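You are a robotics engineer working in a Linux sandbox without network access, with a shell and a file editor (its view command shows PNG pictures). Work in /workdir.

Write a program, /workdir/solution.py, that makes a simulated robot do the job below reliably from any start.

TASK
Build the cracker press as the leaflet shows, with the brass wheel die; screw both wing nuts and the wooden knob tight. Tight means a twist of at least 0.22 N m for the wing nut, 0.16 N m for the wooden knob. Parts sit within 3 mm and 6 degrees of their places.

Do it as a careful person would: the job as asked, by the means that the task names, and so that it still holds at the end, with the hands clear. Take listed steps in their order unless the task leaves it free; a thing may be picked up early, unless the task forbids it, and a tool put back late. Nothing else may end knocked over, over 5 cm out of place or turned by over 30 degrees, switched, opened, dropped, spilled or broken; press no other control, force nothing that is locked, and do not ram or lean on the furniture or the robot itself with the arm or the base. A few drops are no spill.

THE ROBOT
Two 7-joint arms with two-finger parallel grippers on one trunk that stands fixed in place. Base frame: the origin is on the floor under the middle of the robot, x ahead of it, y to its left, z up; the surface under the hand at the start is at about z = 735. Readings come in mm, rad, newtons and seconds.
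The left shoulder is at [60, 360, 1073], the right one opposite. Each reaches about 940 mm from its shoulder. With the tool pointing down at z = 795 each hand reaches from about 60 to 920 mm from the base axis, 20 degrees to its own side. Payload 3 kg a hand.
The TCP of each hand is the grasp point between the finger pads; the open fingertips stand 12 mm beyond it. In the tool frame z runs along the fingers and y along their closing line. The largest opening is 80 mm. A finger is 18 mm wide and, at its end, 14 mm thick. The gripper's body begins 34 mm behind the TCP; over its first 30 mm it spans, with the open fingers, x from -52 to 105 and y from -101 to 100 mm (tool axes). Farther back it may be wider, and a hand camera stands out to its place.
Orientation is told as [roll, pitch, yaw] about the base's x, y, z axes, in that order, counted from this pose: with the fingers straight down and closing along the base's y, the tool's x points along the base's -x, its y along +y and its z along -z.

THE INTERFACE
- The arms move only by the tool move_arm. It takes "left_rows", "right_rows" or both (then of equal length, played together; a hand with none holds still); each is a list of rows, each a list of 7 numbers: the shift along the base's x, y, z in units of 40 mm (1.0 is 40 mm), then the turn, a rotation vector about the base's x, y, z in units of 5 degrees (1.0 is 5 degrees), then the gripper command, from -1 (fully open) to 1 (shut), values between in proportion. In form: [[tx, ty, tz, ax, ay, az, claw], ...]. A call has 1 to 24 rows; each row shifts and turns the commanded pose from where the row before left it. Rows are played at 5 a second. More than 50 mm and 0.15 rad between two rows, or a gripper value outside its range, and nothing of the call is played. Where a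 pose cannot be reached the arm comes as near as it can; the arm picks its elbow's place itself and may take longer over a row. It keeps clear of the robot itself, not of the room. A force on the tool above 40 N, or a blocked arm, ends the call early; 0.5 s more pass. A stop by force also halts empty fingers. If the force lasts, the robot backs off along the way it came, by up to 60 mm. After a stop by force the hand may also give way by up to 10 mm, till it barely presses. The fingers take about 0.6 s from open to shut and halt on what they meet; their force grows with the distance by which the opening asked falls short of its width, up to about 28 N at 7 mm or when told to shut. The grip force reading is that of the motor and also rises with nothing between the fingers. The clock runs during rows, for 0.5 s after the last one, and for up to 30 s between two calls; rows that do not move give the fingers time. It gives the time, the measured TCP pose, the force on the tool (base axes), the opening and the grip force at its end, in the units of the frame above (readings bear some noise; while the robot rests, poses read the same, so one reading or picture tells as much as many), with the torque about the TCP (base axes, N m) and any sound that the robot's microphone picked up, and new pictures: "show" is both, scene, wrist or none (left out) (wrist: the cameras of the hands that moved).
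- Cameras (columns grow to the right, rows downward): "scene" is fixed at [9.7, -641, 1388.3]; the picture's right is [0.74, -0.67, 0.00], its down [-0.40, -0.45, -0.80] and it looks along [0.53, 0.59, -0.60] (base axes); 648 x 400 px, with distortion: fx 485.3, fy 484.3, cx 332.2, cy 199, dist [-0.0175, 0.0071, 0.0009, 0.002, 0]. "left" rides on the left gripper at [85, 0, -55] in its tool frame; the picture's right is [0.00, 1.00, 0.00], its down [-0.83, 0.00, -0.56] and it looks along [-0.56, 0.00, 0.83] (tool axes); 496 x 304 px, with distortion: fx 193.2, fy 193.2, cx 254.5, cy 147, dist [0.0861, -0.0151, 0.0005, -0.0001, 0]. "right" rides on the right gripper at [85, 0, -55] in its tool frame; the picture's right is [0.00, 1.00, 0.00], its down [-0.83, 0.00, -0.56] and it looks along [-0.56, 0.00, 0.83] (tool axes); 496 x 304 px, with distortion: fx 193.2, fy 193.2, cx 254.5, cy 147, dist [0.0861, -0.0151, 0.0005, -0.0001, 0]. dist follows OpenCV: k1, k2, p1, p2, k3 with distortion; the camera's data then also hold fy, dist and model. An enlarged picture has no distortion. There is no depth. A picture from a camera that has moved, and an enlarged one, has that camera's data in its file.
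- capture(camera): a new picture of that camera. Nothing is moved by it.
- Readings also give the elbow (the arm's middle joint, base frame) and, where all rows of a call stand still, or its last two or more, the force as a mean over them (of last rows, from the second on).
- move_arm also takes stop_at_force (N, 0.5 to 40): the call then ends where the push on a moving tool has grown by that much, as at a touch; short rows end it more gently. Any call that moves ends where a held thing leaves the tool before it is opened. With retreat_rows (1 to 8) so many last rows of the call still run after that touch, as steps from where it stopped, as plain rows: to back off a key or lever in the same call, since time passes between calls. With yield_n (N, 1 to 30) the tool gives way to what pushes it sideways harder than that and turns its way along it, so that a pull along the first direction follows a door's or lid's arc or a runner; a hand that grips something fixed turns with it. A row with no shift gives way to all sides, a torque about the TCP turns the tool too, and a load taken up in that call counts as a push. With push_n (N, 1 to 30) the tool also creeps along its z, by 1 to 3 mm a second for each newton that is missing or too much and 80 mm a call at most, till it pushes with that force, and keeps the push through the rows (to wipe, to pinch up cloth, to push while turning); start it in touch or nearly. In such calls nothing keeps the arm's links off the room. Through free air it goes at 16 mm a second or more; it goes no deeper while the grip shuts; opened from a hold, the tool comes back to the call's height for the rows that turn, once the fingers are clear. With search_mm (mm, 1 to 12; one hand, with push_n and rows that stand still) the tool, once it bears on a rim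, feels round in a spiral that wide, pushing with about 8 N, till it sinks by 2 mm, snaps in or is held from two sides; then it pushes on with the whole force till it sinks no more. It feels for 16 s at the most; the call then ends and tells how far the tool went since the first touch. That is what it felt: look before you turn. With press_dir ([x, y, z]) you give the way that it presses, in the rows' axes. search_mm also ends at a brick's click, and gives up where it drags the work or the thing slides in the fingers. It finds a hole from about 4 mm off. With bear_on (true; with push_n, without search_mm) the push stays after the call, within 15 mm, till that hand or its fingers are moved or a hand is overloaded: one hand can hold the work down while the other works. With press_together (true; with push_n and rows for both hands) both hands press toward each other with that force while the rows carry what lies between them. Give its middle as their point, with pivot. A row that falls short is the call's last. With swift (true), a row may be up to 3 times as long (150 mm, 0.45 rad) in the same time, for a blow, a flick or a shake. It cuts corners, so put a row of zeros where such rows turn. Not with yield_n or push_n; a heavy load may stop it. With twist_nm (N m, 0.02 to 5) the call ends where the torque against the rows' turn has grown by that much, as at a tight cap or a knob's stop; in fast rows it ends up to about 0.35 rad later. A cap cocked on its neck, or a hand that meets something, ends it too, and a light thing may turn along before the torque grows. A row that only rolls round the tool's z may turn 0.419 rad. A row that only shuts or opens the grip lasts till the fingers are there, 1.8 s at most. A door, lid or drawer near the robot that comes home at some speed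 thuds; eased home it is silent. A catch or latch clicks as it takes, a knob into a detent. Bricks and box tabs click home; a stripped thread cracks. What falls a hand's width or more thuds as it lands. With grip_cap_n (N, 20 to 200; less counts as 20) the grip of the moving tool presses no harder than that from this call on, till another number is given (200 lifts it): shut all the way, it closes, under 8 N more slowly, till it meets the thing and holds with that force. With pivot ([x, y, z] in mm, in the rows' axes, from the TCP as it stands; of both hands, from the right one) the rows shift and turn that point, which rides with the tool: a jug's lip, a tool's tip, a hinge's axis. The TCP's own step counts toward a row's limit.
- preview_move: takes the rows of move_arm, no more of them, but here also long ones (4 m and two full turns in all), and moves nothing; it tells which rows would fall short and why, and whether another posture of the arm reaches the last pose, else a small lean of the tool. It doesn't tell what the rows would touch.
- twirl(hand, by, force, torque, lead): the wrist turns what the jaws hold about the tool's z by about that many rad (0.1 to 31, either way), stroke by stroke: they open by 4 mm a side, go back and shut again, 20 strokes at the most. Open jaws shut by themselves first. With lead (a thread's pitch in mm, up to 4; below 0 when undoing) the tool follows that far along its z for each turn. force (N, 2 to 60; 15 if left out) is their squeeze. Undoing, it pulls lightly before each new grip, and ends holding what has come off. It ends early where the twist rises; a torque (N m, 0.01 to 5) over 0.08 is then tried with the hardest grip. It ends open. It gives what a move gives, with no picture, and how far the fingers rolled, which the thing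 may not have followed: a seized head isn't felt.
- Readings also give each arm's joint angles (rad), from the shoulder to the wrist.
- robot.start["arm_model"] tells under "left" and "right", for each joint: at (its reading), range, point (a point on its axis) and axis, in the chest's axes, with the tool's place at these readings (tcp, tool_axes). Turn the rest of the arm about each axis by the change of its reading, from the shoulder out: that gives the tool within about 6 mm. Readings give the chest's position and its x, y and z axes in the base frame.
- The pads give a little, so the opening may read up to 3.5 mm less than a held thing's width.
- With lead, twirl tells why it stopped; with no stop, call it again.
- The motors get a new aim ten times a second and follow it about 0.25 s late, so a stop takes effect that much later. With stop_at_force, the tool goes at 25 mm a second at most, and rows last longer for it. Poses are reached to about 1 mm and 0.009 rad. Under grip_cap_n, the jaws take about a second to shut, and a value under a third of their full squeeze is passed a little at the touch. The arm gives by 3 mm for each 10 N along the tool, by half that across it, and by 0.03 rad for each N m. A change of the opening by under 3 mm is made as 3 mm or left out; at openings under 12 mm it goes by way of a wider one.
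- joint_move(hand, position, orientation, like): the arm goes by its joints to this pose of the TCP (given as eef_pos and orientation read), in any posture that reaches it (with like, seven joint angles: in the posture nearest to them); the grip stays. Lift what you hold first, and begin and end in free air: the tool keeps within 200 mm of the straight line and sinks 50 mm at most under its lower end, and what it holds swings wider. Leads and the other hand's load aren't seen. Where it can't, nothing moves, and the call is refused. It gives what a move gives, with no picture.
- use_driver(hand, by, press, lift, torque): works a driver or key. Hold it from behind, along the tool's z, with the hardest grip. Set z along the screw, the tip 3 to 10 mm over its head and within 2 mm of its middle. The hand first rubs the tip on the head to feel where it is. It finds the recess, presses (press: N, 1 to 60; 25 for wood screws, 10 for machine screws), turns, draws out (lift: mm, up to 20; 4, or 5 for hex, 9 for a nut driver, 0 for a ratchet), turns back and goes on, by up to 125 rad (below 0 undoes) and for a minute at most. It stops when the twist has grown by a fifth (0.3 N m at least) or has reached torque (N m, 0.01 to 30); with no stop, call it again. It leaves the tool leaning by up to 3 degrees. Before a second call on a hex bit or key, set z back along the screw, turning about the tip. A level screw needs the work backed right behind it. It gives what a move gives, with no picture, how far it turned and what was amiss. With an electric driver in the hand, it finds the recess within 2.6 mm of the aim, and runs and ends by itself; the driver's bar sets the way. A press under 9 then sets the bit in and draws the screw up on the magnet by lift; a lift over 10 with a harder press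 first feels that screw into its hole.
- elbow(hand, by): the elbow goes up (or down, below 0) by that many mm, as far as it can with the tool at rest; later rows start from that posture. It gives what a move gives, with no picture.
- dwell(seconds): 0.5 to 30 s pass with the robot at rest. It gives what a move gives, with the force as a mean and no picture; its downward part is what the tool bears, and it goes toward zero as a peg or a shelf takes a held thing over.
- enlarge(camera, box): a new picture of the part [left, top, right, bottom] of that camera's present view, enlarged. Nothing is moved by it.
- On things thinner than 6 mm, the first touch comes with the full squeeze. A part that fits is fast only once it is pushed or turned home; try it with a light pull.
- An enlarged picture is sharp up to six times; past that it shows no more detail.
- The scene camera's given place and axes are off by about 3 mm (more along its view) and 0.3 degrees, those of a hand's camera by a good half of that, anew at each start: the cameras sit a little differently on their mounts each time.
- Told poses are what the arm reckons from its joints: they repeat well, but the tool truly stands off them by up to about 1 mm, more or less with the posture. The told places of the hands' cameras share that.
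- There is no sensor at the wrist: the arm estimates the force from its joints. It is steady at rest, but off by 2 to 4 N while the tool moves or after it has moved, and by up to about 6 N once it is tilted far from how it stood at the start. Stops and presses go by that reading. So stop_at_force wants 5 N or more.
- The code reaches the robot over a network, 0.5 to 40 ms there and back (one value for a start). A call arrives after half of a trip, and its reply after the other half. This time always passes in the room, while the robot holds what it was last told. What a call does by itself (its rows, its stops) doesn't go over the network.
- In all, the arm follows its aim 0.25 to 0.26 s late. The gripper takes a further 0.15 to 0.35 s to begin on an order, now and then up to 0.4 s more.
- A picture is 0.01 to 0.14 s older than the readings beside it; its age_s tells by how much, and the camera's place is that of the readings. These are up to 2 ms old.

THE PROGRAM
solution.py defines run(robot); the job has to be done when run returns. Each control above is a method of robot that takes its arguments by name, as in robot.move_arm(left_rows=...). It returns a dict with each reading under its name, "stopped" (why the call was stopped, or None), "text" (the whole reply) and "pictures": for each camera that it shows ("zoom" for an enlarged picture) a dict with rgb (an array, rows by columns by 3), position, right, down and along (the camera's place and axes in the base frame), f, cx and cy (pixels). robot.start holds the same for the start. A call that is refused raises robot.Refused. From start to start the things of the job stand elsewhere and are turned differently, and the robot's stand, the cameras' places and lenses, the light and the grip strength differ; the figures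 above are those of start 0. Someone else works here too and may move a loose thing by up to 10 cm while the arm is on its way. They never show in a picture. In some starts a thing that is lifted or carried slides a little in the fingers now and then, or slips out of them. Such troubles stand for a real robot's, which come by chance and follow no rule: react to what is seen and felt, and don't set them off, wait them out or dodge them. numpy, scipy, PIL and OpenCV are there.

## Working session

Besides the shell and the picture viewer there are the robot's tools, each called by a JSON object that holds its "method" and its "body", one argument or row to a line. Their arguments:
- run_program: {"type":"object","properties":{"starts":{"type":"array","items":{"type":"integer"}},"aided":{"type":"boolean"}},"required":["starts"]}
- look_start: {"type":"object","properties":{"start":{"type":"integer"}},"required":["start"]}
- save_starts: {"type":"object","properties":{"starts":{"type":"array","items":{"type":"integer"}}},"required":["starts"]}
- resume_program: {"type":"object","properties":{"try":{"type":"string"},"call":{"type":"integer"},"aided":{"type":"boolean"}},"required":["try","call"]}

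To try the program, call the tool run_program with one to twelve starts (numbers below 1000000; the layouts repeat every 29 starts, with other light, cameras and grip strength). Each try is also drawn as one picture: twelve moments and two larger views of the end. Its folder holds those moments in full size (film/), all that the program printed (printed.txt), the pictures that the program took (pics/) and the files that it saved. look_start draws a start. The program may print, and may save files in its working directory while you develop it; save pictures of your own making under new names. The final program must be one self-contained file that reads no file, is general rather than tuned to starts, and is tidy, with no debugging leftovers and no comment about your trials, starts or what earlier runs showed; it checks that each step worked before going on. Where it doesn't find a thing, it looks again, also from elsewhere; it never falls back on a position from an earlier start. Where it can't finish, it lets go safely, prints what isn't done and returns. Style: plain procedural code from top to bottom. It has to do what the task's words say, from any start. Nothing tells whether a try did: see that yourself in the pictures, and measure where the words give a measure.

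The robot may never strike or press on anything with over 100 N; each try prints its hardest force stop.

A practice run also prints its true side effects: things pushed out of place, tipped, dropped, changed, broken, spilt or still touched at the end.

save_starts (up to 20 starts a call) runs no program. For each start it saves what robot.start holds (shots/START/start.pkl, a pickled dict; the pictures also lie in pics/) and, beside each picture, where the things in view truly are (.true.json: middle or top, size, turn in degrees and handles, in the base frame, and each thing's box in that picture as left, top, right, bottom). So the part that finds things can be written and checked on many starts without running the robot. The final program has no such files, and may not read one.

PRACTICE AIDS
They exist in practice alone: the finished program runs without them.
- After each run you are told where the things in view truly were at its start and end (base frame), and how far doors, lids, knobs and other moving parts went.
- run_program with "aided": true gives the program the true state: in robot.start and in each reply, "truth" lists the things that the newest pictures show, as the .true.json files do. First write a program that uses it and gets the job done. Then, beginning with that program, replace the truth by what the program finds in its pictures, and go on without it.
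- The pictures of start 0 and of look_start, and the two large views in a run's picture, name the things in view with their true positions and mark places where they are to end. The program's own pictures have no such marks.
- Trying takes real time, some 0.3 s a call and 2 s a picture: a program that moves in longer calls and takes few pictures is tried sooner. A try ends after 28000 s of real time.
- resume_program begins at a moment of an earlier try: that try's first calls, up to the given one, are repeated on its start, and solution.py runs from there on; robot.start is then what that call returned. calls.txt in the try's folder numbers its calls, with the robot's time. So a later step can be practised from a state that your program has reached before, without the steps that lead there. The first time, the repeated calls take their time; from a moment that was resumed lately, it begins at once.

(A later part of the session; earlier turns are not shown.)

```bash
cd /workdir/dev; cat p5_take.py p6_build.py
```

```text
# ---------------------------------------------------------------- taking

# How a thing is held: its width, how far above its foot the TCP is, the step between the fingers' possible headings.
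GRIPS = {'black spacer': (18, 43, 5), 'white spacer': (18, 87, 5), 'dish': (57, 24, 5), 'holder': (57.5, 24, 5),
         'die': (48, 17.5, 5), 'barrel': (48, 75, 5), 'plunger': (9.5, 116, 90), 'top plate': (52, 17, 180),
         'nut': (17, 17, 180), 'ring': (30, 19, 5), 'knob': (48, 32, 5)}


def merit(hand, tool, columns, points, rise):
    """How well a tool pose suits an arm that comes down to it from rise above; at 0 or less it won't do."""
    roll = abs(roll_of(hand, tool))
    reach = [stretch(hand, shift(z=z) @ tool) for z in (0, rise)]
    if roll > 135 or max(reach) > FULL_STRETCH or min(reach) < FOLDED or wrist(hand, tool)[2] < TABLE + 120:
        return -99.0
    heights = (0,) if tilt(tool) > 165 else (0, 25, 60, 120)
    room = min(clearance(hand, shift(z=z) @ tool, columns, points) for z in heights)
    strain = roll / 500 + ramp(roll + 180 - tilt(tool), 125, 200) + ramp(reach[0], FULL_STRETCH - 25, FULL_STRETCH + 25)
    return min(room - 1, 12) / (1 + 2 * strain)


def near(points, pose, radius=330):
    return points[np.hypot(*(points[:, :2] - pose[:2, 3]).T) < radius]


def gape(width):
    return min(width + 13, 80)


def grip(hand, thing, grasp, width, cock=np.eye(4)):
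    """Looks at a thing from above and from close by, and grips it. A grasp is the tool's pose in the thing's frame
    once the fingers are shut; they come to it turned by cock. Tells whether it holds the thing; it doesn't if things
    have been moved."""
    kind, model, approach = thing['kind'], SHAPES[thing['kind']], grasp @ cock
    park(other_hand(hand))
    now.claw[hand] = claw_for(gape(width))
    travel(hand, shift(z=60) @ thing['pose'] @ approach)
    views = [wide_view(hand)]
    from_afar, still = check_around(thing, views)
    if not still:
        return False
    top = apply(thing['pose'], model['skin'])[:, 2].max()
    move(hand, at_height(thing['pose'] @ approach, top + 38), step=16)
    views.append(close_view(hand, apply(thing['pose'], model['skin']), 10))
    pose = resettle(kind, thing['pose'], views, 4, screens(thing))[0]
    if resettle(kind, pose, views[1:], 2, screens(thing))[1] < 0.42:
        if from_afar > 0.45:
            return False
        thing['lost'] = True
        raise Setback(f'the {kind} is not where it was')
    before, thing['pose'], tool = thing['pose'] @ approach, pose, pose @ approach
    if np.abs(tool - before)[:3, :3].max() > 0.15:
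        return False
    move(hand, at_height(tool, top + 18))
    if feel(hand, tool, 5) > 3:
        raise Setback(f'the fingers met something on their way to the {kind}')
    set_fingers(hand, 0)
    if not -5.5 < opening(hand) - width < 5:
        raise Setback(f'the fingers did not close on the {kind}')
    thing['in hand'], thing['width'] = inverse(grasp), opening(hand)
    thing['in hand'][[0, 2], 3] = (inverse(tcp(hand)) @ pose)[[0, 2], 3]
    now.held[hand] = thing
    return True


def lift_off(hand):
    """Lifts the held thing, or puts it back and lets go if it is caught."""
    start = now.aim[hand]
    if play(hand, way(hand, start, shift(z=30) @ start, 8), stop_at_force=25):
        move(hand, start, step=4)
        raise Setback(f'the {let_go(hand)["kind"]} is caught')


def see_in_hand(hand, views):
    """Measures how a thing sits in the fingers, where it may have slid or swung. Tells the score."""
    thing, tool = now.held[hand], tcp(hand)
    model, pads = SHAPES[thing['kind']], tool @ shift(z=5)
    sideways = tilt(DOWN @ thing['in hand']) > 30
    freedom = [1.5, 0.3, 4, 0.5, 2, 0.5 if sideways else 3 * (model['period'] > 0)]
    pose, score = thing['pose'], 0.0
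    spins = (0, -18, 18) if thing['kind'] == 'nut' else (0,)
    for slid, swung, spin in product((0, 6, 12), (0, -8, 8, -16, 16), spins):
        if score < 0.65:
            first = pads @ shift(z=slid) @ turn('y', swung) @ inverse(pads) @ thing['pose'] @ turn('z', spin)
            other, merit = fit(model, first, views, freedom, 4, axes=tool, pivot=pads[:3, 3])
            if merit > 1.1 * score:
                pose, score = other, merit
    square = DOWN @ inverse(tool) @ pose
    thing['in hand'] = DOWN @ (upright(square) if tilt(square) < 1.5 else square)
    follow_load(hand)
    return score


def let_go(hand):
    thing = now.held.pop(hand)
    set_fingers(hand, opening(hand) + 12)
    return thing


# ---------------------------------------------------------------- building

def stage(kind, guide, x, seat, entry, lowest=0.0, thread=0.0, twist=0.0):
    """A step of the leaflet: a part goes on a guide, x from its middle along the line of the posts. Over the table,
    seat is the height at which it comes to rest, entry that at which it meets the guide, and lowest the least height
    of the TCP that leaves the hand clear. A screwed part goes the last mm on a thread, until it holds a twist."""
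    return SimpleNamespace(kind=kind, guide=guide, x=x, seat=TABLE + seat, entry=TABLE + entry, lowest=TABLE + lowest,
                           thread=thread, twist=twist)


OVER_POSTS = stage('holder', 'base', 0, 64, POST_TOP)
STEPS = [*(stage('black spacer', 'base', s * POST_X, 18, POST_TOP, 162) for s in SIDES),
         stage('dish', 'base', 0, 18, 22), OVER_POSTS,
         stage('die', 'holder', 0, 72, 89, 101), stage('barrel', 'holder', 0, 82, 89),
         stage('plunger', 'barrel', 0, 82, 162),
         *(stage('white spacer', 'base', s * POST_X, 72, POST_TOP, 162) for s in SIDES),
         stage('top plate', 'plunger', 0, 162, 222, 192),
         *(stage('nut', 'base', s * POST_X, 174, POST_TOP, 192, thread=8, twist=0.5) for s in SIDES),
         stage('ring', 'plunger', 0, 174, 222, 192), stage('knob', 'plunger', 0, 210, 222, 192, thread=6, twist=0.4)]
PITCH = 1.25
START_ROLL = 90
ROD_PLAY = 8  # degrees by which the knob takes the square rod along in its hole


def seat_of(step, height):
    """The pose of a step's part, headed as the base is, on its way down."""
    return shift(*named(step.guide)['pose'][:2, 3], height) @ turn('z', heading(named('base')['pose'])) @ shift(step.x)


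def best_turn(hand, thing, step, in_hand):
    """The merit of the best of a seat's equal turns for a thing that is held so, and that turn."""
    width, seat = GRIPS[step.kind][0], seat_of(step, step.seat)
    allowed_for = ['plunger'] if step.thread else [step.guide] if step.lowest > TABLE and not step.x else []
    columns, options = hand_columns(width, width + 12), []
    points = near(obstacles(thing, *map(named, allowed_for)), seat)
    spins = turns_of(SHAPES[step.kind]['period'])
    if step.thread:
        spins = [turn('z', START_ROLL - roll_of(hand, seat @ inverse(in_hand)))]
    for spin in spins:
        tool = seat @ spin @ inverse(in_hand)
        low, high = max(tool[2, 3], step.lowest), tool[2, 3] + max(step.entry, TABLE + POST_TOP) - step.seat + 16
        options.append((merit(hand, at_height(tool, low), columns, points, high - low), spin))
    return max(options, key=lambda option: option[0])


def plan_grasp(thing, step, pose):
    """The best hand and grasp, after their merit, that take a thing that stands so straight to its seat."""
    width, height, period = GRIPS[thing['kind']]
    columns, points = hand_columns(width, gape(width)), near(obstacles(thing), pose)
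    options = []
    for hand in HANDS if tilt(pose) < 25 else ():
        there = None
        for spin in turns_of(period):
            grasp = shift(z=height) @ spin @ DOWN
            here = merit(hand, pose @ grasp, columns, points, 180)
            if here > 0:
                if there is None or SHAPES[thing['kind']]['period']:
                    there = best_turn(hand, thing, step, inverse(grasp))[0]
                if there > 0:
                    ease = 1 - stretch(hand, pose @ grasp) / 1000
                    options.append((min(here, there) + 0.2 * (here + there) + ease, hand, grasp))
    return max(options, key=lambda option: option[0], default=(0, None, None))


def guide_view(hand, step):
    rim = circle(8 if step.x or step.guide == 'plunger' else 30, 0, n=8)[:, :3]
    if step.kind == 'holder':
        rim = np.array([(s * POST_X, 0, 0) for s in SIDES])
    return close_view(hand, np.vstack([apply(seat_of(step, step.entry - z), rim) for z in (0, 15)]), 10)


def see_guide(step, views):
    """Measures where the top of a step's guide is."""
    guide = named(step.guide)
    top = seat_of(step, step.entry)[:3, 3]
    freedom = [2, 2, 1, 0.3, 0.3, 1.5 * (SHAPES[step.guide]['period'] > 0)]
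    pose, score = guide['pose'], 0.0
    for first in [pose] + neighbours(pose, 4) + neighbours(pose, 8):
        if score < 0.5:
            other = fit(SHAPES[step.guide], first, views, freedom, 3, screens(guide), pivot=top)
            pose, score = best_of([(pose, score), other])
    if score < 0.33:
        raise Setback(f'the {step.guide} is not to be seen')
    set_pose(guide, at_height(upright(pose, apply(inverse(guide['pose']), top)), guide['pose'][2, 3]))


def stations(hand, step, spin):
    """Two tool poses from which the camera sees a step's guide past the held thing."""
    seat, held = seat_of(step, step.entry + 20), inverse(now.held[hand]['in hand'])
    if step.kind == 'top plate':
        return [seat @ spin @ held @ shift(y=85 * s) for s in SIDES]
    swing = turn('z', -np.copysign(75, roll_of(hand, seat @ spin @ held)))
    return [seat @ aside @ spin @ held @ shift(x=-35) for aside in (swing, np.eye(4))]


def askew(thing, step):
    return tilt(DOWN @ thing['in hand']) > (5 if step.thread else 20)


def line_up(hand, step):
    """Carries the held thing over its guide, looks at both from three places and lines them up. Gives its turn."""
    thing = now.held[hand]
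    for _ in range(3):
        spin, views = best_turn(hand, thing, step, thing['in hand'])[1], []
        for station in stations(hand, step, spin):
            travel(hand, station)
            views.append(wide_view(hand))
            if not check_around(landmark(), views)[1]:
                break
            views.append(guide_view(hand, step))
        else:
            break
    else:
        raise Setback('the base does not stay in its place')
    score = see_in_hand(hand, views[2:3] + [close_view(hand, points_of([thing]), 8)])
    if score < 0.4 or askew(thing, step):
        raise Setback(f'the {step.kind} sits badly in the fingers')
    if step.kind == 'top plate':
        see_guide(OVER_POSTS, views)
    see_guide(step, views)
    over = seat_of(step, step.entry + 12) @ spin @ inverse(thing['in hand'])
    move(hand, at_height(over, now.aim[hand][2, 3]), over)
    views.append(guide_view(hand, step))
    see_guide(step, views)
    close = seat_of(step, step.entry + 5) @ spin @ inverse(thing['in hand'])
    move(hand, close)
    if apart(tcp(hand), close) > 0.6:
        move(hand, close)
    return spin


def sink(hand, height):
    """Lowers the TCP to a height, feeling for the hole where the held thing bears on a rim. Tells if it got there."""
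    for _ in range(2):
        start = now.aim[hand]
        slow = at_height(start, max(start[2, 3] - 18, height))
        play(hand, way(hand, start, slow, 2.5) + way(hand, slow, at_height(start, height), 5), stop_at_force=12)
        if tcp(hand)[2, 3] > height + 4:
            play(hand, [now.aim[hand]] * 2, push_n=8, search_mm=4)
        if tcp(hand)[2, 3] <= height + 4:
            return True
    return False


def roll(hand, degrees, pace, **options):
    """Rolls the tool clockwise about its z, by pace degrees a row. Tells whether that was stopped."""
    count = int(abs(degrees) / pace) + 1
    return play(hand, [now.aim[hand] @ turn('z', degrees * (k + 1) / count) for k in range(count)], **options)


def screw(hand, step, free):
    """Screws the held thing down in half turns until it holds its twist, slowly after the first free ones."""
    thing = now.held.pop(hand)
    x, y, foot = thing['pose'][:3, 3]
    for count in range(26):
        options = dict(push_n=6) if count < 3 else {}
        while (rest := roll_of(hand, now.aim[hand]) + START_ROLL) > 2:
            stopped = roll(hand, rest, 23 if count < free else 7.6, twist_nm=step.twist, **options)
            if stopped and 'torque' not in stopped:
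                thing['lost'] = True
                raise Setback(f'the {hand} hand was stopped: {stopped}')
            if stopped and roll(hand, 30, 2, twist_nm=step.twist):
                if count < free:
                    thing['lost'] = True
                    raise Setback(f'the {step.kind} jams before it is down')
                now.held[hand], thing['width'] = thing, opening(hand)
                return
        set_fingers(hand, max(thing['width'] + 10, 44))
        roll(hand, -180, 23)
        foot = max(foot - PITCH / 2, step.seat)
        height = max(foot + GRIPS[step.kind][1], step.lowest)
        play(hand, [shift(x, y, height) @ turn('z', yaw_of(now.aim[hand])) @ DOWN])
        set_fingers(hand, 0)
    thing['lost'] = True
    raise Setback(f'the {step.kind} does not get tight')


def look_at_seat(step, home, views, others):
    """A step's part as the views show it at home, with its score. The holder's collar hides less of the die than its
    model does, and a nut may stand at any heading."""
    model, others = SHAPES[step.kind], () if step.kind == 'die' else others
    spins = turns_of(20)[:9] if step.kind == 'nut' else [np.eye(4)]
    freedom = [2, 2, 0.5, 0, 0, 6 * (model['period'] > 0)]
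    pose, score = best_of([fit(model, home @ spin, views, freedom, 3, others) for spin in spins])
    return pose, score * colour_match(model, pose, views, others)


def leave_seated(hand, step, home):
    """Lets go of a step's part and checks that it is at home. A knob first turns the rod back to the middle of its play."""
    if step.kind == 'knob':
        set_fingers(hand, opening(hand) + 10)
        set_fingers(hand, 0)
        roll(hand, -ROD_PLAY, 2)
    thing = let_go(hand)
    thing.update(pose=home, level=step.seat - TABLE)
    move(hand, shift(z=50) @ now.aim[hand], step=16)
    pose, score = look_at_seat(step, home, [close_view(hand, points_of([thing]), 15)], screens(thing))
    if score < SURE and not step.thread:
        thing['lost'] = True
        raise Setback(f'the {step.kind} is not on its seat')
    thing.update(pose=home @ turn('z', heading(pose) - heading(home)), built=True)


def insert(hand, step):
    """Puts the held thing on its guide, lowers it as far as the hand can go, screws it tight if need be and lets go."""
    thing = now.held[hand]
    spin = line_up(hand, step)
    home = seat_of(step, step.seat) @ spin
    if step.kind == 'top plate':
        over_posts = seat_of(OVER_POSTS, OVER_POSTS.entry + 5) @ spin @ inverse(thing['in hand'])
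        if sink(hand, over_posts[2, 3]):
            move(hand, over_posts)
    if not sink(hand, max((home @ inverse(thing['in hand']))[2, 3] + step.thread - 1, step.lowest)):
        move(hand, at_height(now.aim[hand], tcp(hand)[2, 3] + step.entry + 12 - thing['pose'][2, 3]))
        raise Setback(f'the {step.kind} does not go on')
    if step.thread:
        screw(hand, step, step.thread / (PITCH / 2) - 3)
    leave_seated(hand, step, home)


def on_guide(pose, step):
    return apart(pose, seat_of(step, 0)) < 4 and step.seat - 3 < pose[2, 3] < step.entry - 2 and tilt(pose) < 8


def screw_in_place(thing, step):
    """Takes hold of a part that hangs on its thread and screws it tight."""
    width, height, period = GRIPS[step.kind]
    hand = min(HANDS, key=lambda hand: stretch(hand, thing['pose'] @ DOWN))
    grasps = [shift(z=max(height, step.lowest - thing['pose'][2, 3])) @ spin @ DOWN for spin in turns_of(period)]
    if not grip(hand, thing, min(grasps, key=lambda grasp: abs(roll_of(hand, thing['pose'] @ grasp))), width):
        raise Setback(f'the {step.kind} has moved')
    screw(hand, step, 0)
    leave_seated(hand, step, seat_of(step, step.seat))
```

```bash
cd /workdir/dev; cat p7_shift.py p8_seek.py p9_job.py
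```

```text
# ---------------------------------------------------------------- making things ready to be taken

# How a thing that lies on its side is held: its width, and how far from its foot the fingers' lowest corner is.
SIDE_GRIPS = {'nut': (37, 15), 'ring': (30, 15), 'black spacer': (18, 42), 'white spacer': (18, 78),
              'barrel': (48, 72), 'plunger': (9.5, 105), 'knob': (48, 34), 'die': (48, 13), 'dish': (57, 18)}
BALANCE = {'nut': 8.5, 'plunger': 40, 'knob': 27}  # the height of the centre of gravity, where it is not the middle
STEEPEST = 56


def slanted_grasps(kind, pose, floor):
    """Grasps with a leaning tool, each with a cocking that the closing fingers will take out, its width, and a cost
    for holding badly."""
    if tilt(pose) < 45:
        width, height, period = GRIPS[kind]
        slides, cocks = ((0, -35, 35), (0, -8, 8)) if kind == 'top plate' else ((0,), (0,))
        return [(shift(x, 0, height + abs(cock) / 3) @ spin @ DOWN @ turn('y', lean), turn('x', cock), width, abs(cock))
                for spin, lean, x, cock in product(turns_of(max(period, 15)), range(-24, 25, 8), slides, cocks)]
    width, along = SIDE_GRIPS.get(kind, (0, 0))
    grasps = []
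    for spin, lean in product((-90, 90), range(-140, 141, 4) if width else ()):
        corner = pose @ shift(z=along) @ turn('z', spin) @ DOWN @ turn('y', lean)
        tool = at_height(corner, max(corner[2, 3] - 11, floor + 0.3)) @ shift(9 * np.sign(corner[2, 0]), 0, -FINGERTIP)
        grasps.append((inverse(pose) @ tool, np.eye(4), width, 0))
    if kind == 'nut':
        over_boss = inverse(pose) @ shift(*apply(pose, (0, 0, 6)) + (0, 0, 15)) @ turn('z', heading(pose))
        for spin, (cock, x) in product(range(0, 360, 90), ((0, 0), (-15, 0), (15, 0), (-30, 0), (30, 0), (0, -5), (0, 5))):
            grasps.append((over_boss @ turn('z', spin) @ DOWN @ shift(x), turn('z', cock), 16 if spin % 180 else 13,
                           abs(cock) / 5 + abs(x) / 9))
    return grasps


def can_put(tool, width):
    return tilt(tool) > 180 - STEEPEST and clears_floor(tool, hand_columns(width, width + 12), 0)


def stance(kind, in_hand, width, daring):
    """The pose, over a floor at the origin, in which a hand can stand a thing that it holds so most nearly upright.
    It leans by no more than a share, daring, of the angle at which it would topple."""
    points, tool = SHAPES[kind]['skin'], inverse(in_hand)
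    foot = np.hypot(*points[points[:, 2] < 1, :2].T).max()
    axis = unit(np.cross(tool[:3, 2], (0, 0, -1)))
    for degrees in np.arange(0, daring * np.degrees(np.arctan2(foot, BALANCE.get(kind, height_of(kind) / 2))), 2):
        pose = np.eye(4)
        pose[:3, :3] = Rotation.from_rotvec(degrees * axis, degrees=True).as_matrix()
        pose[2, 3] = -apply(pose, points)[:, 2].min()
        for gap in (0, 1, 2):
            if can_put(shift(z=gap) @ pose @ tool, width):
                return shift(z=gap) @ pose
    return None


def laid_down(kind, in_hand, width):
    """The pose, over a floor at the origin, in which a hand can let go of a thing that it cannot stand up: on its side
    if the tool can lean that far, or else as it hangs."""
    swings = [DOWN @ turn('y', lean) @ in_hand for lean in sorted(range(-24, 25, 2), key=abs)]
    pose = min(swings, key=lambda pose: (abs(tilt(pose) - LYING.get(kind, 90)) + 30 * abs(pose[2, 0])) // 4)
    pose = shift(*-middle(kind, pose)) @ pose
    pose = shift(z=-apply(pose, SHAPES[kind]['skin'])[:, 2].min()) @ pose
    while not can_put(pose @ inverse(in_hand), width):
        pose = shift(z=0.5) @ pose
    return pose


def slanted_plans(thing, pose):
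    """The hands and slanted grasps that take a thing from a pose, best first, each after whether it can stand it up."""
    kind, options = thing['kind'], []
    points = near(obstacles(thing), pose)
    floor = floor_at(middle(kind, pose))
    for grasp, cock, width, cost in slanted_grasps(kind, pose, floor):
        tool, columns = pose @ grasp @ cock, hand_columns(width, gape(width))
        if tilt(tool) > 180 - STEEPEST and clears_floor(tool, columns, floor):
            standing = stance(kind, inverse(grasp), width, 0.58)
            cost += (30 if standing is None else tilt(standing) / 3 + standing[2, 3] / 3) + (180 - tilt(tool)) / 10
            for hand in HANDS:
                value = merit(hand, tool, columns, points, 180)
                if value > 0:
                    rank = cost + stretch(hand, tool) / 100 - min(value, 6)
                    options.append((rank, standing is not None, hand, grasp, cock, width))
    return [option[1:] for option in sorted(options, key=lambda option: option[0])]


def free_spots(thing):
    """Places on and between the trays with room for a thing, the roomiest and nearest first."""
    trays = [other['pose'][:2, 3] for other in now.things if 'tray' in other['kind']]
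    (x0, y0), (x1, y1) = np.min(trays, 0) - 100, np.max(trays, 0) + 100
    spots = np.array([(x, y, floor_at((x, y, 0))) for x in np.arange(x0, x1, 25) for y in np.arange(y0, y1, 25)])
    room = cKDTree(obstacles(thing)[:, :2]).query(spots[:, :2])[0]
    cost = np.hypot(*(spots[:, :2] - thing['pose'][:2, 3]).T) / 10 - np.minimum(room, 55)
    return [shift(*spots[k]) for k in np.argsort(cost) if room[k] > 22]


def at_rest(pose):
    """The pose that a thing takes up when it is let go of just over the floor."""
    return unrolled(pose) if tilt(pose) > 45 else at_height(upright(pose), floor_at(pose[:3, 3]))


def plan_put(hand, thing, in_hand, width, step):
    """Where to put a thing that is held so, after the merit of that place: upright where it can be taken straight to
    its seat, or else on its side where it can be stood up."""
    kind, columns = thing['kind'], hand_columns(width, width + 12)
    standing, everything = stance(kind, in_hand, width, 0.8), obstacles(thing)
    rest = laid_down(kind, in_hand, width) if standing is None else standing
    tree, places = cKDTree(everything[:, :2]), []
    for place in free_spots(thing)[:120]:
        points, poses = near(everything, place), [place @ spin @ rest for spin in turns_of(15)]
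        rated = [(merit(hand, pose @ inverse(in_hand), columns, points, 180), pose) for pose in poses
                 if tree.query(apply(pose, SHAPES[kind]['skin'])[::7, :2])[0].min() > 8]
        for value, pose in sorted(rated, key=lambda option: -option[0])[:3:2]:
            if value > 2:
                if standing is None:
                    then = 6 * any(plan[0] for plan in slanted_plans(thing, at_rest(pose)))
                else:
                    then = plan_grasp(thing, step, at_rest(pose))[0]
                places.append((min(value, then), pose))
        if len(places) >= 40 or any(value > 5 for value, _ in places):
            break
    return max(places, key=lambda option: option[0], default=(0, None))


def plan_shift(thing, step):
    """The hand, grasp, cocking and width with which to take a thing that is on its side, far off or hemmed in."""
    plans = slanted_plans(thing, thing['pose'])
    for stands_up in (True, False):
        for _, hand, grasp, cock, width in [plan for plan in plans if plan[0] == stands_up][:8:2]:
            if plan_put(hand, thing, inverse(grasp), width, step)[0] > 0:
                return hand, grasp, cock, width
    raise Setback(f'there is no way to take the {thing["kind"]}')


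def set_down(hand, step):
    """Puts the held thing on a free spot."""
    thing = now.held[hand]
    pose = plan_put(hand, thing, thing['in hand'], thing['width'], step)[1]
    if pose is None:
        raise Setback(f'there is no place to put the {thing["kind"]}')
    tool = pose @ inverse(thing['in hand'])
    travel(hand, shift(z=60) @ tool)
    move(hand, shift(z=12) @ tool)
    feel(hand, shift(z=-1) @ tool, 2)
    let_go(hand)
    thing.update(pose=at_rest(pose), level=floor_at(pose[:3, 3]) - TABLE)
    move(hand, shift(z=40) @ now.aim[hand], step=10)


def overreach(pose):
    """How far a post of a base that stands so lies beyond an arm's reach."""
    posts = apply(pose, [(s * POST_X, 0, 0) for s in SIDES])
    return max(np.hypot(*(posts - shoulder)[:, :2].T).max() for shoulder in SHOULDERS.values()) - 765


def base_stride():
    """The shortest free way by which the base comes within reach of both arms."""
    base = named('base')
    tree, rim = cKDTree(obstacles(base)[:, :2]), apply(base['pose'], SHAPES['base']['edges'][:, :3])[:, :2]
    strides = [np.array([-x, y]) for x in range(0, 131, 5) for y in range(-60, 61, 5)]
    strides.sort(key=lambda stride: 10 * max(overreach(shift(*stride) @ base['pose']) + 4, 0) + np.hypot(*stride))
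    return next(stride for stride in strides
                if not stride.any() or all(tree.query(rim + t * stride)[0].min() > 6 for t in (0.3, 0.6, 1)))


def bring_base_near():
    """Where a post is beyond an arm's reach, slides the base toward the robot, with the fingers spread in its ring."""
    base, stride = named('base'), base_stride()
    if overreach(base['pose']) <= 0 or not stride.any():
        return
    points = near(obstacles(), base['pose'])
    points = points[points[:, 2] > TABLE + 30]
    grasps = [(hand, shift(z=18 + FINGERTIP) @ spin @ DOWN) for hand in HANDS for spin in turns_of(5)]
    hand, grasp = max(grasps, key=lambda option: merit(option[0], base['pose'] @ option[1], hand_columns(0, 36),
                                                       points, 190))
    park(other_hand(hand))
    now.claw[hand] = claw_for(10)
    travel(hand, base['pose'] @ grasp)
    if check_around(base, [wide_view(hand)])[1]:
        move(hand, shift(z=160) @ base['pose'] @ grasp, shift(z=15) @ base['pose'] @ grasp)
        if feel(hand, shift(z=-2) @ base['pose'] @ grasp, 2) < 5:
            move(hand, shift(z=0.8) @ at_height(now.aim[hand], tcp(hand)[2, 3]))
            set_fingers(hand, 32)
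            move(hand, shift(*stride) @ now.aim[hand], step=5)
            set_pose(base, shift(*stride) @ base['pose'])
            set_fingers(hand, 10)
        move(hand, shift(z=190) @ now.aim[hand], step=16)
        check_around(base, [wide_view(hand)])



# ---------------------------------------------------------------- after a setback

def look_around(pose, margin):
    """Views of a place, and of a margin around it, from three sides."""
    hand = min(HANDS, key=lambda hand: np.hypot(*(pose[:2, 3] - SHOULDERS[hand][:2])))
    park(other_hand(hand))
    now.claw[hand], views = -1.0, []
    for yaw in (-75, 0, 75):
        travel(hand, shift(*pose[:2, 3], 1020) @ turn('z', bearing(hand, pose) + yaw) @ shift(x=-40) @ turn('y', 15) @ DOWN)
        views.append(close_view(hand, pose[None, :3, 3], margin))
    return views


def find_anyhow(thing, step, views):
    """The best pose, with its score, for a thing that may hang on its guide or may have fallen anywhere."""
    kind, known = thing['kind'], things_but(thing)
    leans = (0, LYING.get(kind, 90), 180) if kind in ('dish', 'holder', 'knob') else (0, LYING.get(kind, 90))
    found = [find(kind, rests_of(kind, 3, leans), views, area_for(kind), known)]
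    for height in np.arange(step.seat, step.entry + 1, 6):
        found += [match(kind, seat_of(step, height) @ spin, views, 4, solids_of(known))
                  for spin in (turns_of(30)[:6] if kind == 'nut' else [np.eye(4)])]
    return best_of(found)


def seek(thing, step):
    """Looks for a lost thing around its last place, and then all over the table; takes a closer look if in doubt."""
    views = look_around(at_height(thing['pose'], TABLE), 300)
    for places in ((), SURVEY, SECOND_SURVEY):
        views = views[:3] + survey(places)
        pose, score = find_anyhow(thing, step, views)
        if 0 < score < 0.55:
            pose, score = find_anyhow(thing, step, look_around(pose, 60))
        if score > 0.36:
            seated = on_guide(pose, step) and pose[2, 3] < step.seat + 3 and not step.thread
            thing.update(pose=seat_of(step, step.seat) if seated else pose, level=floor_at(pose[:3, 3]) - TABLE,
                         lost=False, built=seated)
            return


def recover(step):
    """Lifts an empty hand clear, and looks for a step's part if it is lost."""
    for hand in HANDS:
        if hand not in now.held and tcp(hand)[2, 3] < 1000:
            set_fingers(hand, opening(hand) + 12)
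            move(hand, shift(z=40) @ now.aim[hand], step=10)
    for thing in now.things:
        if thing['lost'] and thing['kind'] == step.kind and not now.held:
            seek(thing, step)


# ---------------------------------------------------------------- the job

def loose_parts(step):
    return [thing for thing in things_but() if thing['kind'] == step.kind and not thing['built']]


def fetch(step):
    """Takes a step's part in a hand that can bring it to its seat, first standing it elsewhere if need be."""
    for _ in range(8):
        plans = [(*plan_grasp(thing, step, thing['pose']), thing) for thing in loose_parts(step)]
        if not plans:
            raise Setback(f'no {step.kind} is to be found')
        _, hand, grasp, thing = max(plans, key=lambda plan: plan[0])
        if hand:
            if grip(hand, thing, grasp, GRIPS[step.kind][0]):
                lift_off(hand)
                return
        else:
            hand, grasp, cock, width = plan_shift(thing, step)
            if grip(hand, thing, grasp, width, cock):
                lift_off(hand)
                see_in_hand(hand, [close_view(hand, points_of([thing]), 8)])
                set_down(hand, step)
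    raise Setback(f'the {step.kind} cannot be taken')


def parts_built():
    return sum(thing['built'] for thing in now.things)


def install(step):
    """Does a step, trying again after setbacks. Tells whether it is done."""
    wanted = parts_built() + 1
    for attempt in range(9):
        try:
            if attempt:
                recover(step)
            for hand, thing in list(now.held.items()):
                if attempt % 2 == 0 or askew(thing, step):
                    set_down(hand, step)
            hanging = [thing for thing in loose_parts(step) if step.thread and on_guide(thing['pose'], step)]
            if hanging and not now.held:
                screw_in_place(hanging[0], step)
            if parts_built() < wanted:
                if not now.held:
                    fetch(step)
                insert(*now.held, step)
            return True
        except (Setback, now.robot.Refused) as trouble:
            print(f'{step.kind}: {trouble}')
    return False


def withdraw(step):
    """Puts down what a hand still holds, and takes both hands away."""
    for hand in HANDS:
        try:
            if hand in now.held:
                set_down(hand, step)
            park(hand)
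        except (Setback, now.robot.Refused) as trouble:
            print(f'withdrawing the {hand} hand: {trouble}')


def begin(robot):
    now.robot, now.reading, now.things = robot, robot.start, []
    now.claw, now.held, now.mount, now.wood, now.lens = dict.fromkeys(HANDS, -1.0), {}, {}, {}, {}
    now.aim = {hand: tcp(hand) for hand in HANDS}


def run(robot):
    begin(robot)
    to_do = list(STEPS)
    try:
        take_stock()
        bring_base_near()
        while to_do and install(to_do[0]):
            del to_do[0]
    except (Setback, robot.Refused) as trouble:
        print(f'Cannot begin: {trouble}')
    withdraw((to_do or STEPS)[0])
    print('Not done: ' + ', '.join(step.kind for step in to_do) if to_do else 'The press is built.')
```

```bash
cd /workdir/dev; cat hook.py r1.py; cat mc.py bad.py ed.py ctx.sh; cat tv.py | head -80
```

```text
# ================= development hook (not part of the final program)
import pickle, os, time, sys, traceback
np.set_printoptions(precision=1, suppress=True, linewidth=200)
DEV = SimpleNamespace(calls=0, truth={}, n=0, log=open('log.txt', 'w', buffering=1), t0=time.time())
NAMES={'press base':'base','steel drip dish':'dish','short black spacer':'black spacer','long white spacer':'white spacer','die holder':'holder','red top plate':'top plate','brass wheel die':'die','steel ribbon die':'spare die','press barrel':'barrel','plunger':'plunger','blue stop ring':'ring','wing nut':'nut','wooden knob':'knob','press parts tray':'left tray','press fittings tray':'right tray'}
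import builtins
def L(*a): builtins.print('[%d %.0fs]' % (DEV.calls, now.reading.get('clock', 0)), *a, file=DEV.log)
def P(p): return '(%.1f %.1f %.1f h%.1f t%.1f)' % (*p[:3, 3], heading(p), tilt(p))
def T(p): return '(%.1f %.1f %.1f y%.1f t%.1f)' % (*p[:3, 3], yaw_of(p), 180 - tilt(p))
class Proxy:
    def __init__(s, r): s.r = r; s.start = r.start; s.Refused = r.Refused
    def __getattr__(s, k):
        f = getattr(s.r, k)
        def g(**kw):
            r = f(**kw); DEV.calls += 1
            if r.get('truth'): DEV.truth = r['truth']
            if k not in ('capture', 'enlarge', 'preview_move'):
                h = kw.get('hand') or ('left' if 'left_rows' in kw else 'right'); old = now.reading; now.reading = r
                rows = kw.get(h + '_rows', [])
                L('  ', k if k != 'move_arm' else 'mv', h[0], len(rows), T(tcp(h)), 'w%.1f' % opening(h), 'F', np.array(r[h + '_ft_force']), 'Mz%.2f' % r[h + '_moment'][2], 'q7 %.0f' % np.degrees(r[h + '_joint angles'][6]),
                  {a: b for a, b in kw.items() if 'rows' not in a and a != 'hand'} or '', 'STOP ' + r['stopped'].split(': ', 1)[-1][:70] if r['stopped'] else '', r.get('heard') or '')
                if k != 'move_arm' or 'search_mm' in kw or 'twist_nm' in kw and r['stopped']: L(r['text'].split('clock:')[0][:400].replace('\n', '|'))
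                now.reading = old
            return r
        return g
_make_view = make_view
def make_view(picture, camera, screen, wood):
    v = _make_view(picture, camera, screen, wood); DEV.n += 1; v['id'] = DEV.n
    os.makedirs('v', exist_ok=True); pickle.dump((picture, camera, screen, wood), open('v/%03d.pkl' % DEV.n, 'wb'))
    return v
_fit = fit; DEV.depth = 0; DEV.fits = []
def fit(model, pose, views, freedom, reach, others=(), axes=None, pivot=None):
    out, score = _fit(model, pose, views, freedom, reach, others, axes, pivot)
    kind = next((k for k, m in SHAPES.items() if m is model), 'fingers')
    if not DEV.depth:
        DEV.fits.append(dict(kind=kind, pose=pose, views=[v['id'] for v in views], freedom=freedom, reach=reach, others=list(others), axes=axes, pivot=pivot, out=out, score=score, call=DEV.calls))
        near_ = [t for t in DEV.truth if NAMES.get(t['name']) == kind]; tr = ''
        if near_:
            m = middle(kind, out); t = min(near_, key=lambda t: np.linalg.norm(m - t['centre'])); tr = 'err %s yaw %d tilt %d' % (m - t['centre'], t['yaw'], t['tilt'])
        d = out[:3, 3] - pose[:3, 3]
        L('fit#%d' % (len(DEV.fits) - 1), kind, [v['id'] for v in views], P(out), 'moved', d if axes is None else d @ axes[:3, :3], 's%.2f' % score, tr)
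    return out, score
_find = find
def find(kind, *a):
    DEV.depth += 1
    try: r = _find(kind, *a)
    finally: DEV.depth -= 1
    L('find', kind, None if r[0] is None else P(r[0]), 's%.2f' % r[1]); return r
def traced(name, show=lambda r: ''):
    f = globals()[name]
    def g(*a, **k):
        t = time.process_time(); r = f(*a, **k); L(name, *[x for x in a if isinstance(x, str)], '->', show(r), 'cpu %.1f' % (time.process_time() - t)); return r
    globals()[name] = g
def checkpoint(tag):
    state = {k: v for k, v in vars(now).items() if k not in ('robot', 'reading')}
    pickle.dump(state, open('ck_%s.pkl' % tag, 'wb')); pickle.dump(DEV.fits, open('fits.pkl', 'wb'))
    L('==== checkpoint', tag, 'real %.0f' % (time.time() - DEV.t0))
def restore(robot, path):
    begin(Proxy(robot)); vars(now).update(pickle.load(open(path, 'rb'))); now.aim = {hand: tcp(hand) for hand in HANDS}
traced('plan_shift', lambda r: (r[0], T(r[1]), r[3]))
traced('plan_put', lambda r: (round(r[0], 1), r[1] is not None and P(r[1])))
traced('find_anyhow', lambda r: (r[0] is not None and P(r[0]), r[1]))
traced('look_at_seat', lambda r: (P(r[0]), round(r[1], 2)))
_print = print
def print(*a): _print(*a); L('PRINT', *a)
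def steps_from(first):
    try:
        if first < 0:
            take_stock(); checkpoint('stock'); bring_base_near(); checkpoint('base')
        for k, step in list(enumerate(STEPS))[max(first,0):]:
            if not install(step):
                print('NOT DONE', k); checkpoint('fail'); break
            checkpoint(k)
        withdraw(step)
    except Exception:
        traceback.print_exc(file=sys.stdout); checkpoint('fail')
def run(robot):
    begin(Proxy(robot)); steps_from(-1)
from tv import *
import sys,collections,copy
rng=np.random.default_rng(int(sys.argv[1])); N=int(sys.argv[2]); only=sys.argv[3:]
def scenario():
    f=rng.choice(sorted(glob.glob('stock/*.pkl'))); now.things=pickle.load(open(f,'rb')); now.held={}; [t.setdefault('lost',False) for t in now.things]
    base=named('base'); set_pose(base,shift(*base_stride())@base['pose'])
    while True:
        k=rng.integers(14)
        if not only or STEPS[k].kind.split()[0] in only: break
    for step in STEPS[:k]:
        t=loose_parts(step)[0]; t['pose']=seat_of(step,step.seat); t['built']=True
    step=STEPS[k]; t=loose_parts(step)[0]; kind=t['kind']
    for o in loose_parts(step)[1:]: o['kind2']=o['kind']
    tree=cKDTree(obstacles(t)); mode=rng.choice(['near','press'],p=[.7,.3])
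    for _ in range(200):
        c=(t['pose'][:2,3]+rng.normal(0,40,2)) if mode=='near' else base['pose'][:2,3]+rng.normal(0,70,2)
        lean=LYING[kind] if kind in LYING and kind not in('die','dish') and rng.random()<(.3 if kind=='ring' else .6) else 0
        p=shift(*c)@turn('z',rng.uniform(0,360))@resting(kind,lean,floor_at((*c,0)))
        pts=apply(p,SHAPES[kind]['skin']); loc=apply(inverse(base['pose']),pts)
        if tree.query(pts)[0].min()>3.6 and not (np.abs(loc[:,:2])<(85,55)).all(1).any() and len({floor_at(q) for q in pts[::20]})==1: t['pose']=p; return f[6:-4],k,step,t,mode
    return scenario()
def solve(step,t):
    log=[]
    for n in range(5):
        if plan_grasp(t,step,t['pose'])[1]: return True,log
        try: hand,grasp,cock,width=plan_shift(t,step)
        except Setback: return False,log
        pose=plan_put(hand,t,inverse(grasp),width,step)[1]; t['pose']=at_rest(pose); log.append(round(tilt(pose)))
    return False,log
if __name__=='__main__':
  R=collections.defaultdict(list); bad=[]
  for n in range(N):
    s,k,step,t,mode=scenario(); st=copy.deepcopy(now.things); idx=[o is t for o in now.things].index(True); lying=tilt(t['pose'])>45
    ok,log=solve(step,t); R[step.kind,lying].append(ok)
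    if not ok: bad.append((s,k,idx,st,mode,log))
  for k in sorted(R): print(k,'%d/%d'%(sum(R[k]),len(R[k])),end='; ')
  pickle.dump(bad,open('bad%s.pkl'%sys.argv[1],'wb'))
from tv import *
ims=[]
for f in sys.argv[1:]:
  for s,k,idx,st,mode,log in pickle.load(open(f,'rb')):
    now.things=st; now.held={}; t=st[idx]; c=middle(t['kind'],t['pose']); im=np.full((200,200,3),255,np.uint8)
    pts=obstacles(t); pts=pts[np.argsort(pts[:,2])]
    def px(p): return (int(100-(p[1]-c[1])*.75),int(100-(p[0]-c[0])*.75))
    for p in pts:
        h=np.clip((p[2]-741)/60,0,1); cv2.circle(im,px(p),1,(int(200*(1-h)),int(200*(1-h)),int(200+55*h) if p[2]<860 else 0),-1)
    for p in points_of([t]): cv2.circle(im,px(p),1,(255,0,0),-1)
    pl=slanted_plans(t,t['pose'])
    cv2.putText(im,'%s %s t%d'%(s,t['kind'][:7],tilt(t['pose'])),(2,12),0,.42,(0,110,0),1); cv2.putText(im,'%d,%d n%d/%d %s'%(*c[:2],sum(p[0] for p in pl),len(pl),log),(2,194),0,.42,(0,110,0),1); im[-1]=0; im[:,-1]=0
    ims.append(im)
grid(ims[:32],8)
def sub(f,a,b,n=1):
    s=open(f).read(); assert s.count(a)>=1,(f,a); assert n==0 or s.count(a)==n,(f,a,s.count(a)); open(f,'w').write(s.replace(a,b))
def between(f,a,b,new):
    s=open(f).read(); i=s.index(a); j=s.index(b,i) if b else len(s); open(f,'w').write(s[:i]+new+s[j:])
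#!/bin/sh
# ctx.sh run from to [kind]: moves and prints between two call numbers; last fit of each series of one kind
cd /workdir/runs; awk -F'[][ ]' -v a=$2 -v b=$3 '$2>=a&&$2<=b' $1*/log.txt | awk -v k="${4:-NONE}" '/fit#/{ if($0 ~ "fit#[0-9]+ " k){ s=$0; sub(/.* s0/,"0",s); s=s+0; if(last==""||s>=best){last=$0;best=s} }; next} {if(last)print last; last=""; print}' | sed 's/np.float64//g; s/{.stop_at_force.: /{/; s/F \[[^]]*\] Mz[-0-9.]* //' | cut -c1-${5:-150}
import pickle,glob,json,time,sys
from PIL import Image
for _f in sorted(glob.glob('/workdir/dev/p[1-9]_*.py')): exec(compile(open(_f).read(),_f,'exec'))
def tool(pos,ori):
    T=shift(*pos); T[:3,:3]=Rotation.from_euler('xyz',ori).as_matrix(); return T@DOWN
def campose(p):
    T=shift(*p['position']); T[:3,:3]=Rotation.from_matrix(np.array([p['right'],p['down'],p['along']]).T).as_matrix(); return T
NOM=shift(85,0,-55); NOM[:3,:3]=Rotation.from_matrix(np.array([[0,1,0],[-.8265,0,-.563],[-.563,0,.8265]]).T).as_matrix()
def draw(view,items,s=2,crop=None):
    im=cv2.resize(np.clip(view['rgb']*130,0,255).astype(np.uint8),None,fx=s,fy=s,interpolation=cv2.INTER_CUBIC)
    for model,pose,*o in items:
        e=seen_outline(model,pose,view,o[0] if o else [])
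        for u,v in project(view,apply(pose,e[:,:3]))[0]: cv2.circle(im,(int(round((u+.5)*s-.5)),int(round((v+.5)*s-.5))),1 if s>1 else 0,(0,255,0),-1)
    if crop: im=im[crop[1]*s:crop[3]*s,crop[0]*s:crop[2]*s]
    return im
def grid(ims,cols,out='/workdir/dev/m.png'):
    h=max(i.shape[0] for i in ims); w=max(i.shape[1] for i in ims); rows=(len(ims)+cols-1)//cols
    W=np.zeros((h*rows,w*cols,3),np.uint8)
    for k,i in enumerate(ims): W[(k//cols)*h:(k//cols)*h+i.shape[0],(k%cols)*w:(k%cols)*w+i.shape[1]]=i
    Image.fromarray(W).save(out)
def logs(): 
    for d in sorted(glob.glob('/workdir/runs/010_*')+glob.glob('/workdir/runs/009_*')):
        log,tr=pickle.load(open(d+'/log.pkl','rb')); yield int(d.split('start')[1]),log,tr

NAMES={'press base':'base','steel drip dish':'dish','short black spacer':'black spacer','long white spacer':'white spacer','die holder':'holder','red top plate':'top plate','brass wheel die':'die','steel ribbon die':'spare die','press barrel':'barrel','plunger':'plunger','blue stop ring':'ring','wing nut':'nut','wooden knob':'knob','press parts tray':'left tray','press fittings tray':'right tray'}
def views_of(log):
    mount={};wood={}
    for h in HANDS:
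        e=[e for e in log if e['hand']==h and e['tag']=='wide0'][0]; wood[h]=np.median(e['pic']['rgb'],(0,1))
        e=[e for e in log if e['hand']==h and e['tag']=='fingers'][0]
        P,sc=fit(finger_shape(e['w']),np.eye(4),[make_view(e['pic'],NOM,[],wood[h])],[3,3,3,0,0,0],4); mount[h]=inverse(P)@NOM
    out=[]
    for e in log:
        if e['tag'].startswith('wide'):
            T=tool(e['pos'],e['ori']); out.append(make_view(e['pic'],T@mount[e['hand']],placed(fingers(e['w']),T),wood[e['hand']]))
    return out
def true_pose(t):
    return shift(t['centre'][0],t['centre'][1],t['centre'][2]-t['size'][2]/2)@turn('z',t['yaw'])
np.set_printoptions(precision=2,suppress=True,linewidth=200)
def run_dir(r): return glob.glob('/workdir/runs/%s*'%r)[0]
def V(r,i): return make_view(*pickle.load(open(run_dir(r)+'/v/%03d.pkl'%i,'rb')))
def F(r): return pickle.load(open(run_dir(r)+'/fits.pkl','rb'))
def show(r,specs,cols=2,s=2,out='/workdir/dev/m.png'):
    """specs: list of (view id, [fit numbers])"""
    f=F(r); grid([draw(V(r,i),[(SHAPES[f[k]['kind']],f[k]['out'],f[k]['others']) for k in ks],s) for i,ks in specs],cols,out)
def load(r,tag): vars(now).update(pickle.load(open(run_dir(r)+'/ck_%s.pkl'%tag,'rb')))
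def crop(view,items,point,half=40,s=5):
    u,v=project(view,np.array([point],float))[0][0].round().astype(int); H,W=view['clear'].shape
    u=int(np.clip(u,half,W-half)); v=int(np.clip(v,half,H-half))
    return draw(view,items,s,(u-half,v-half,u+half,v+half))
```

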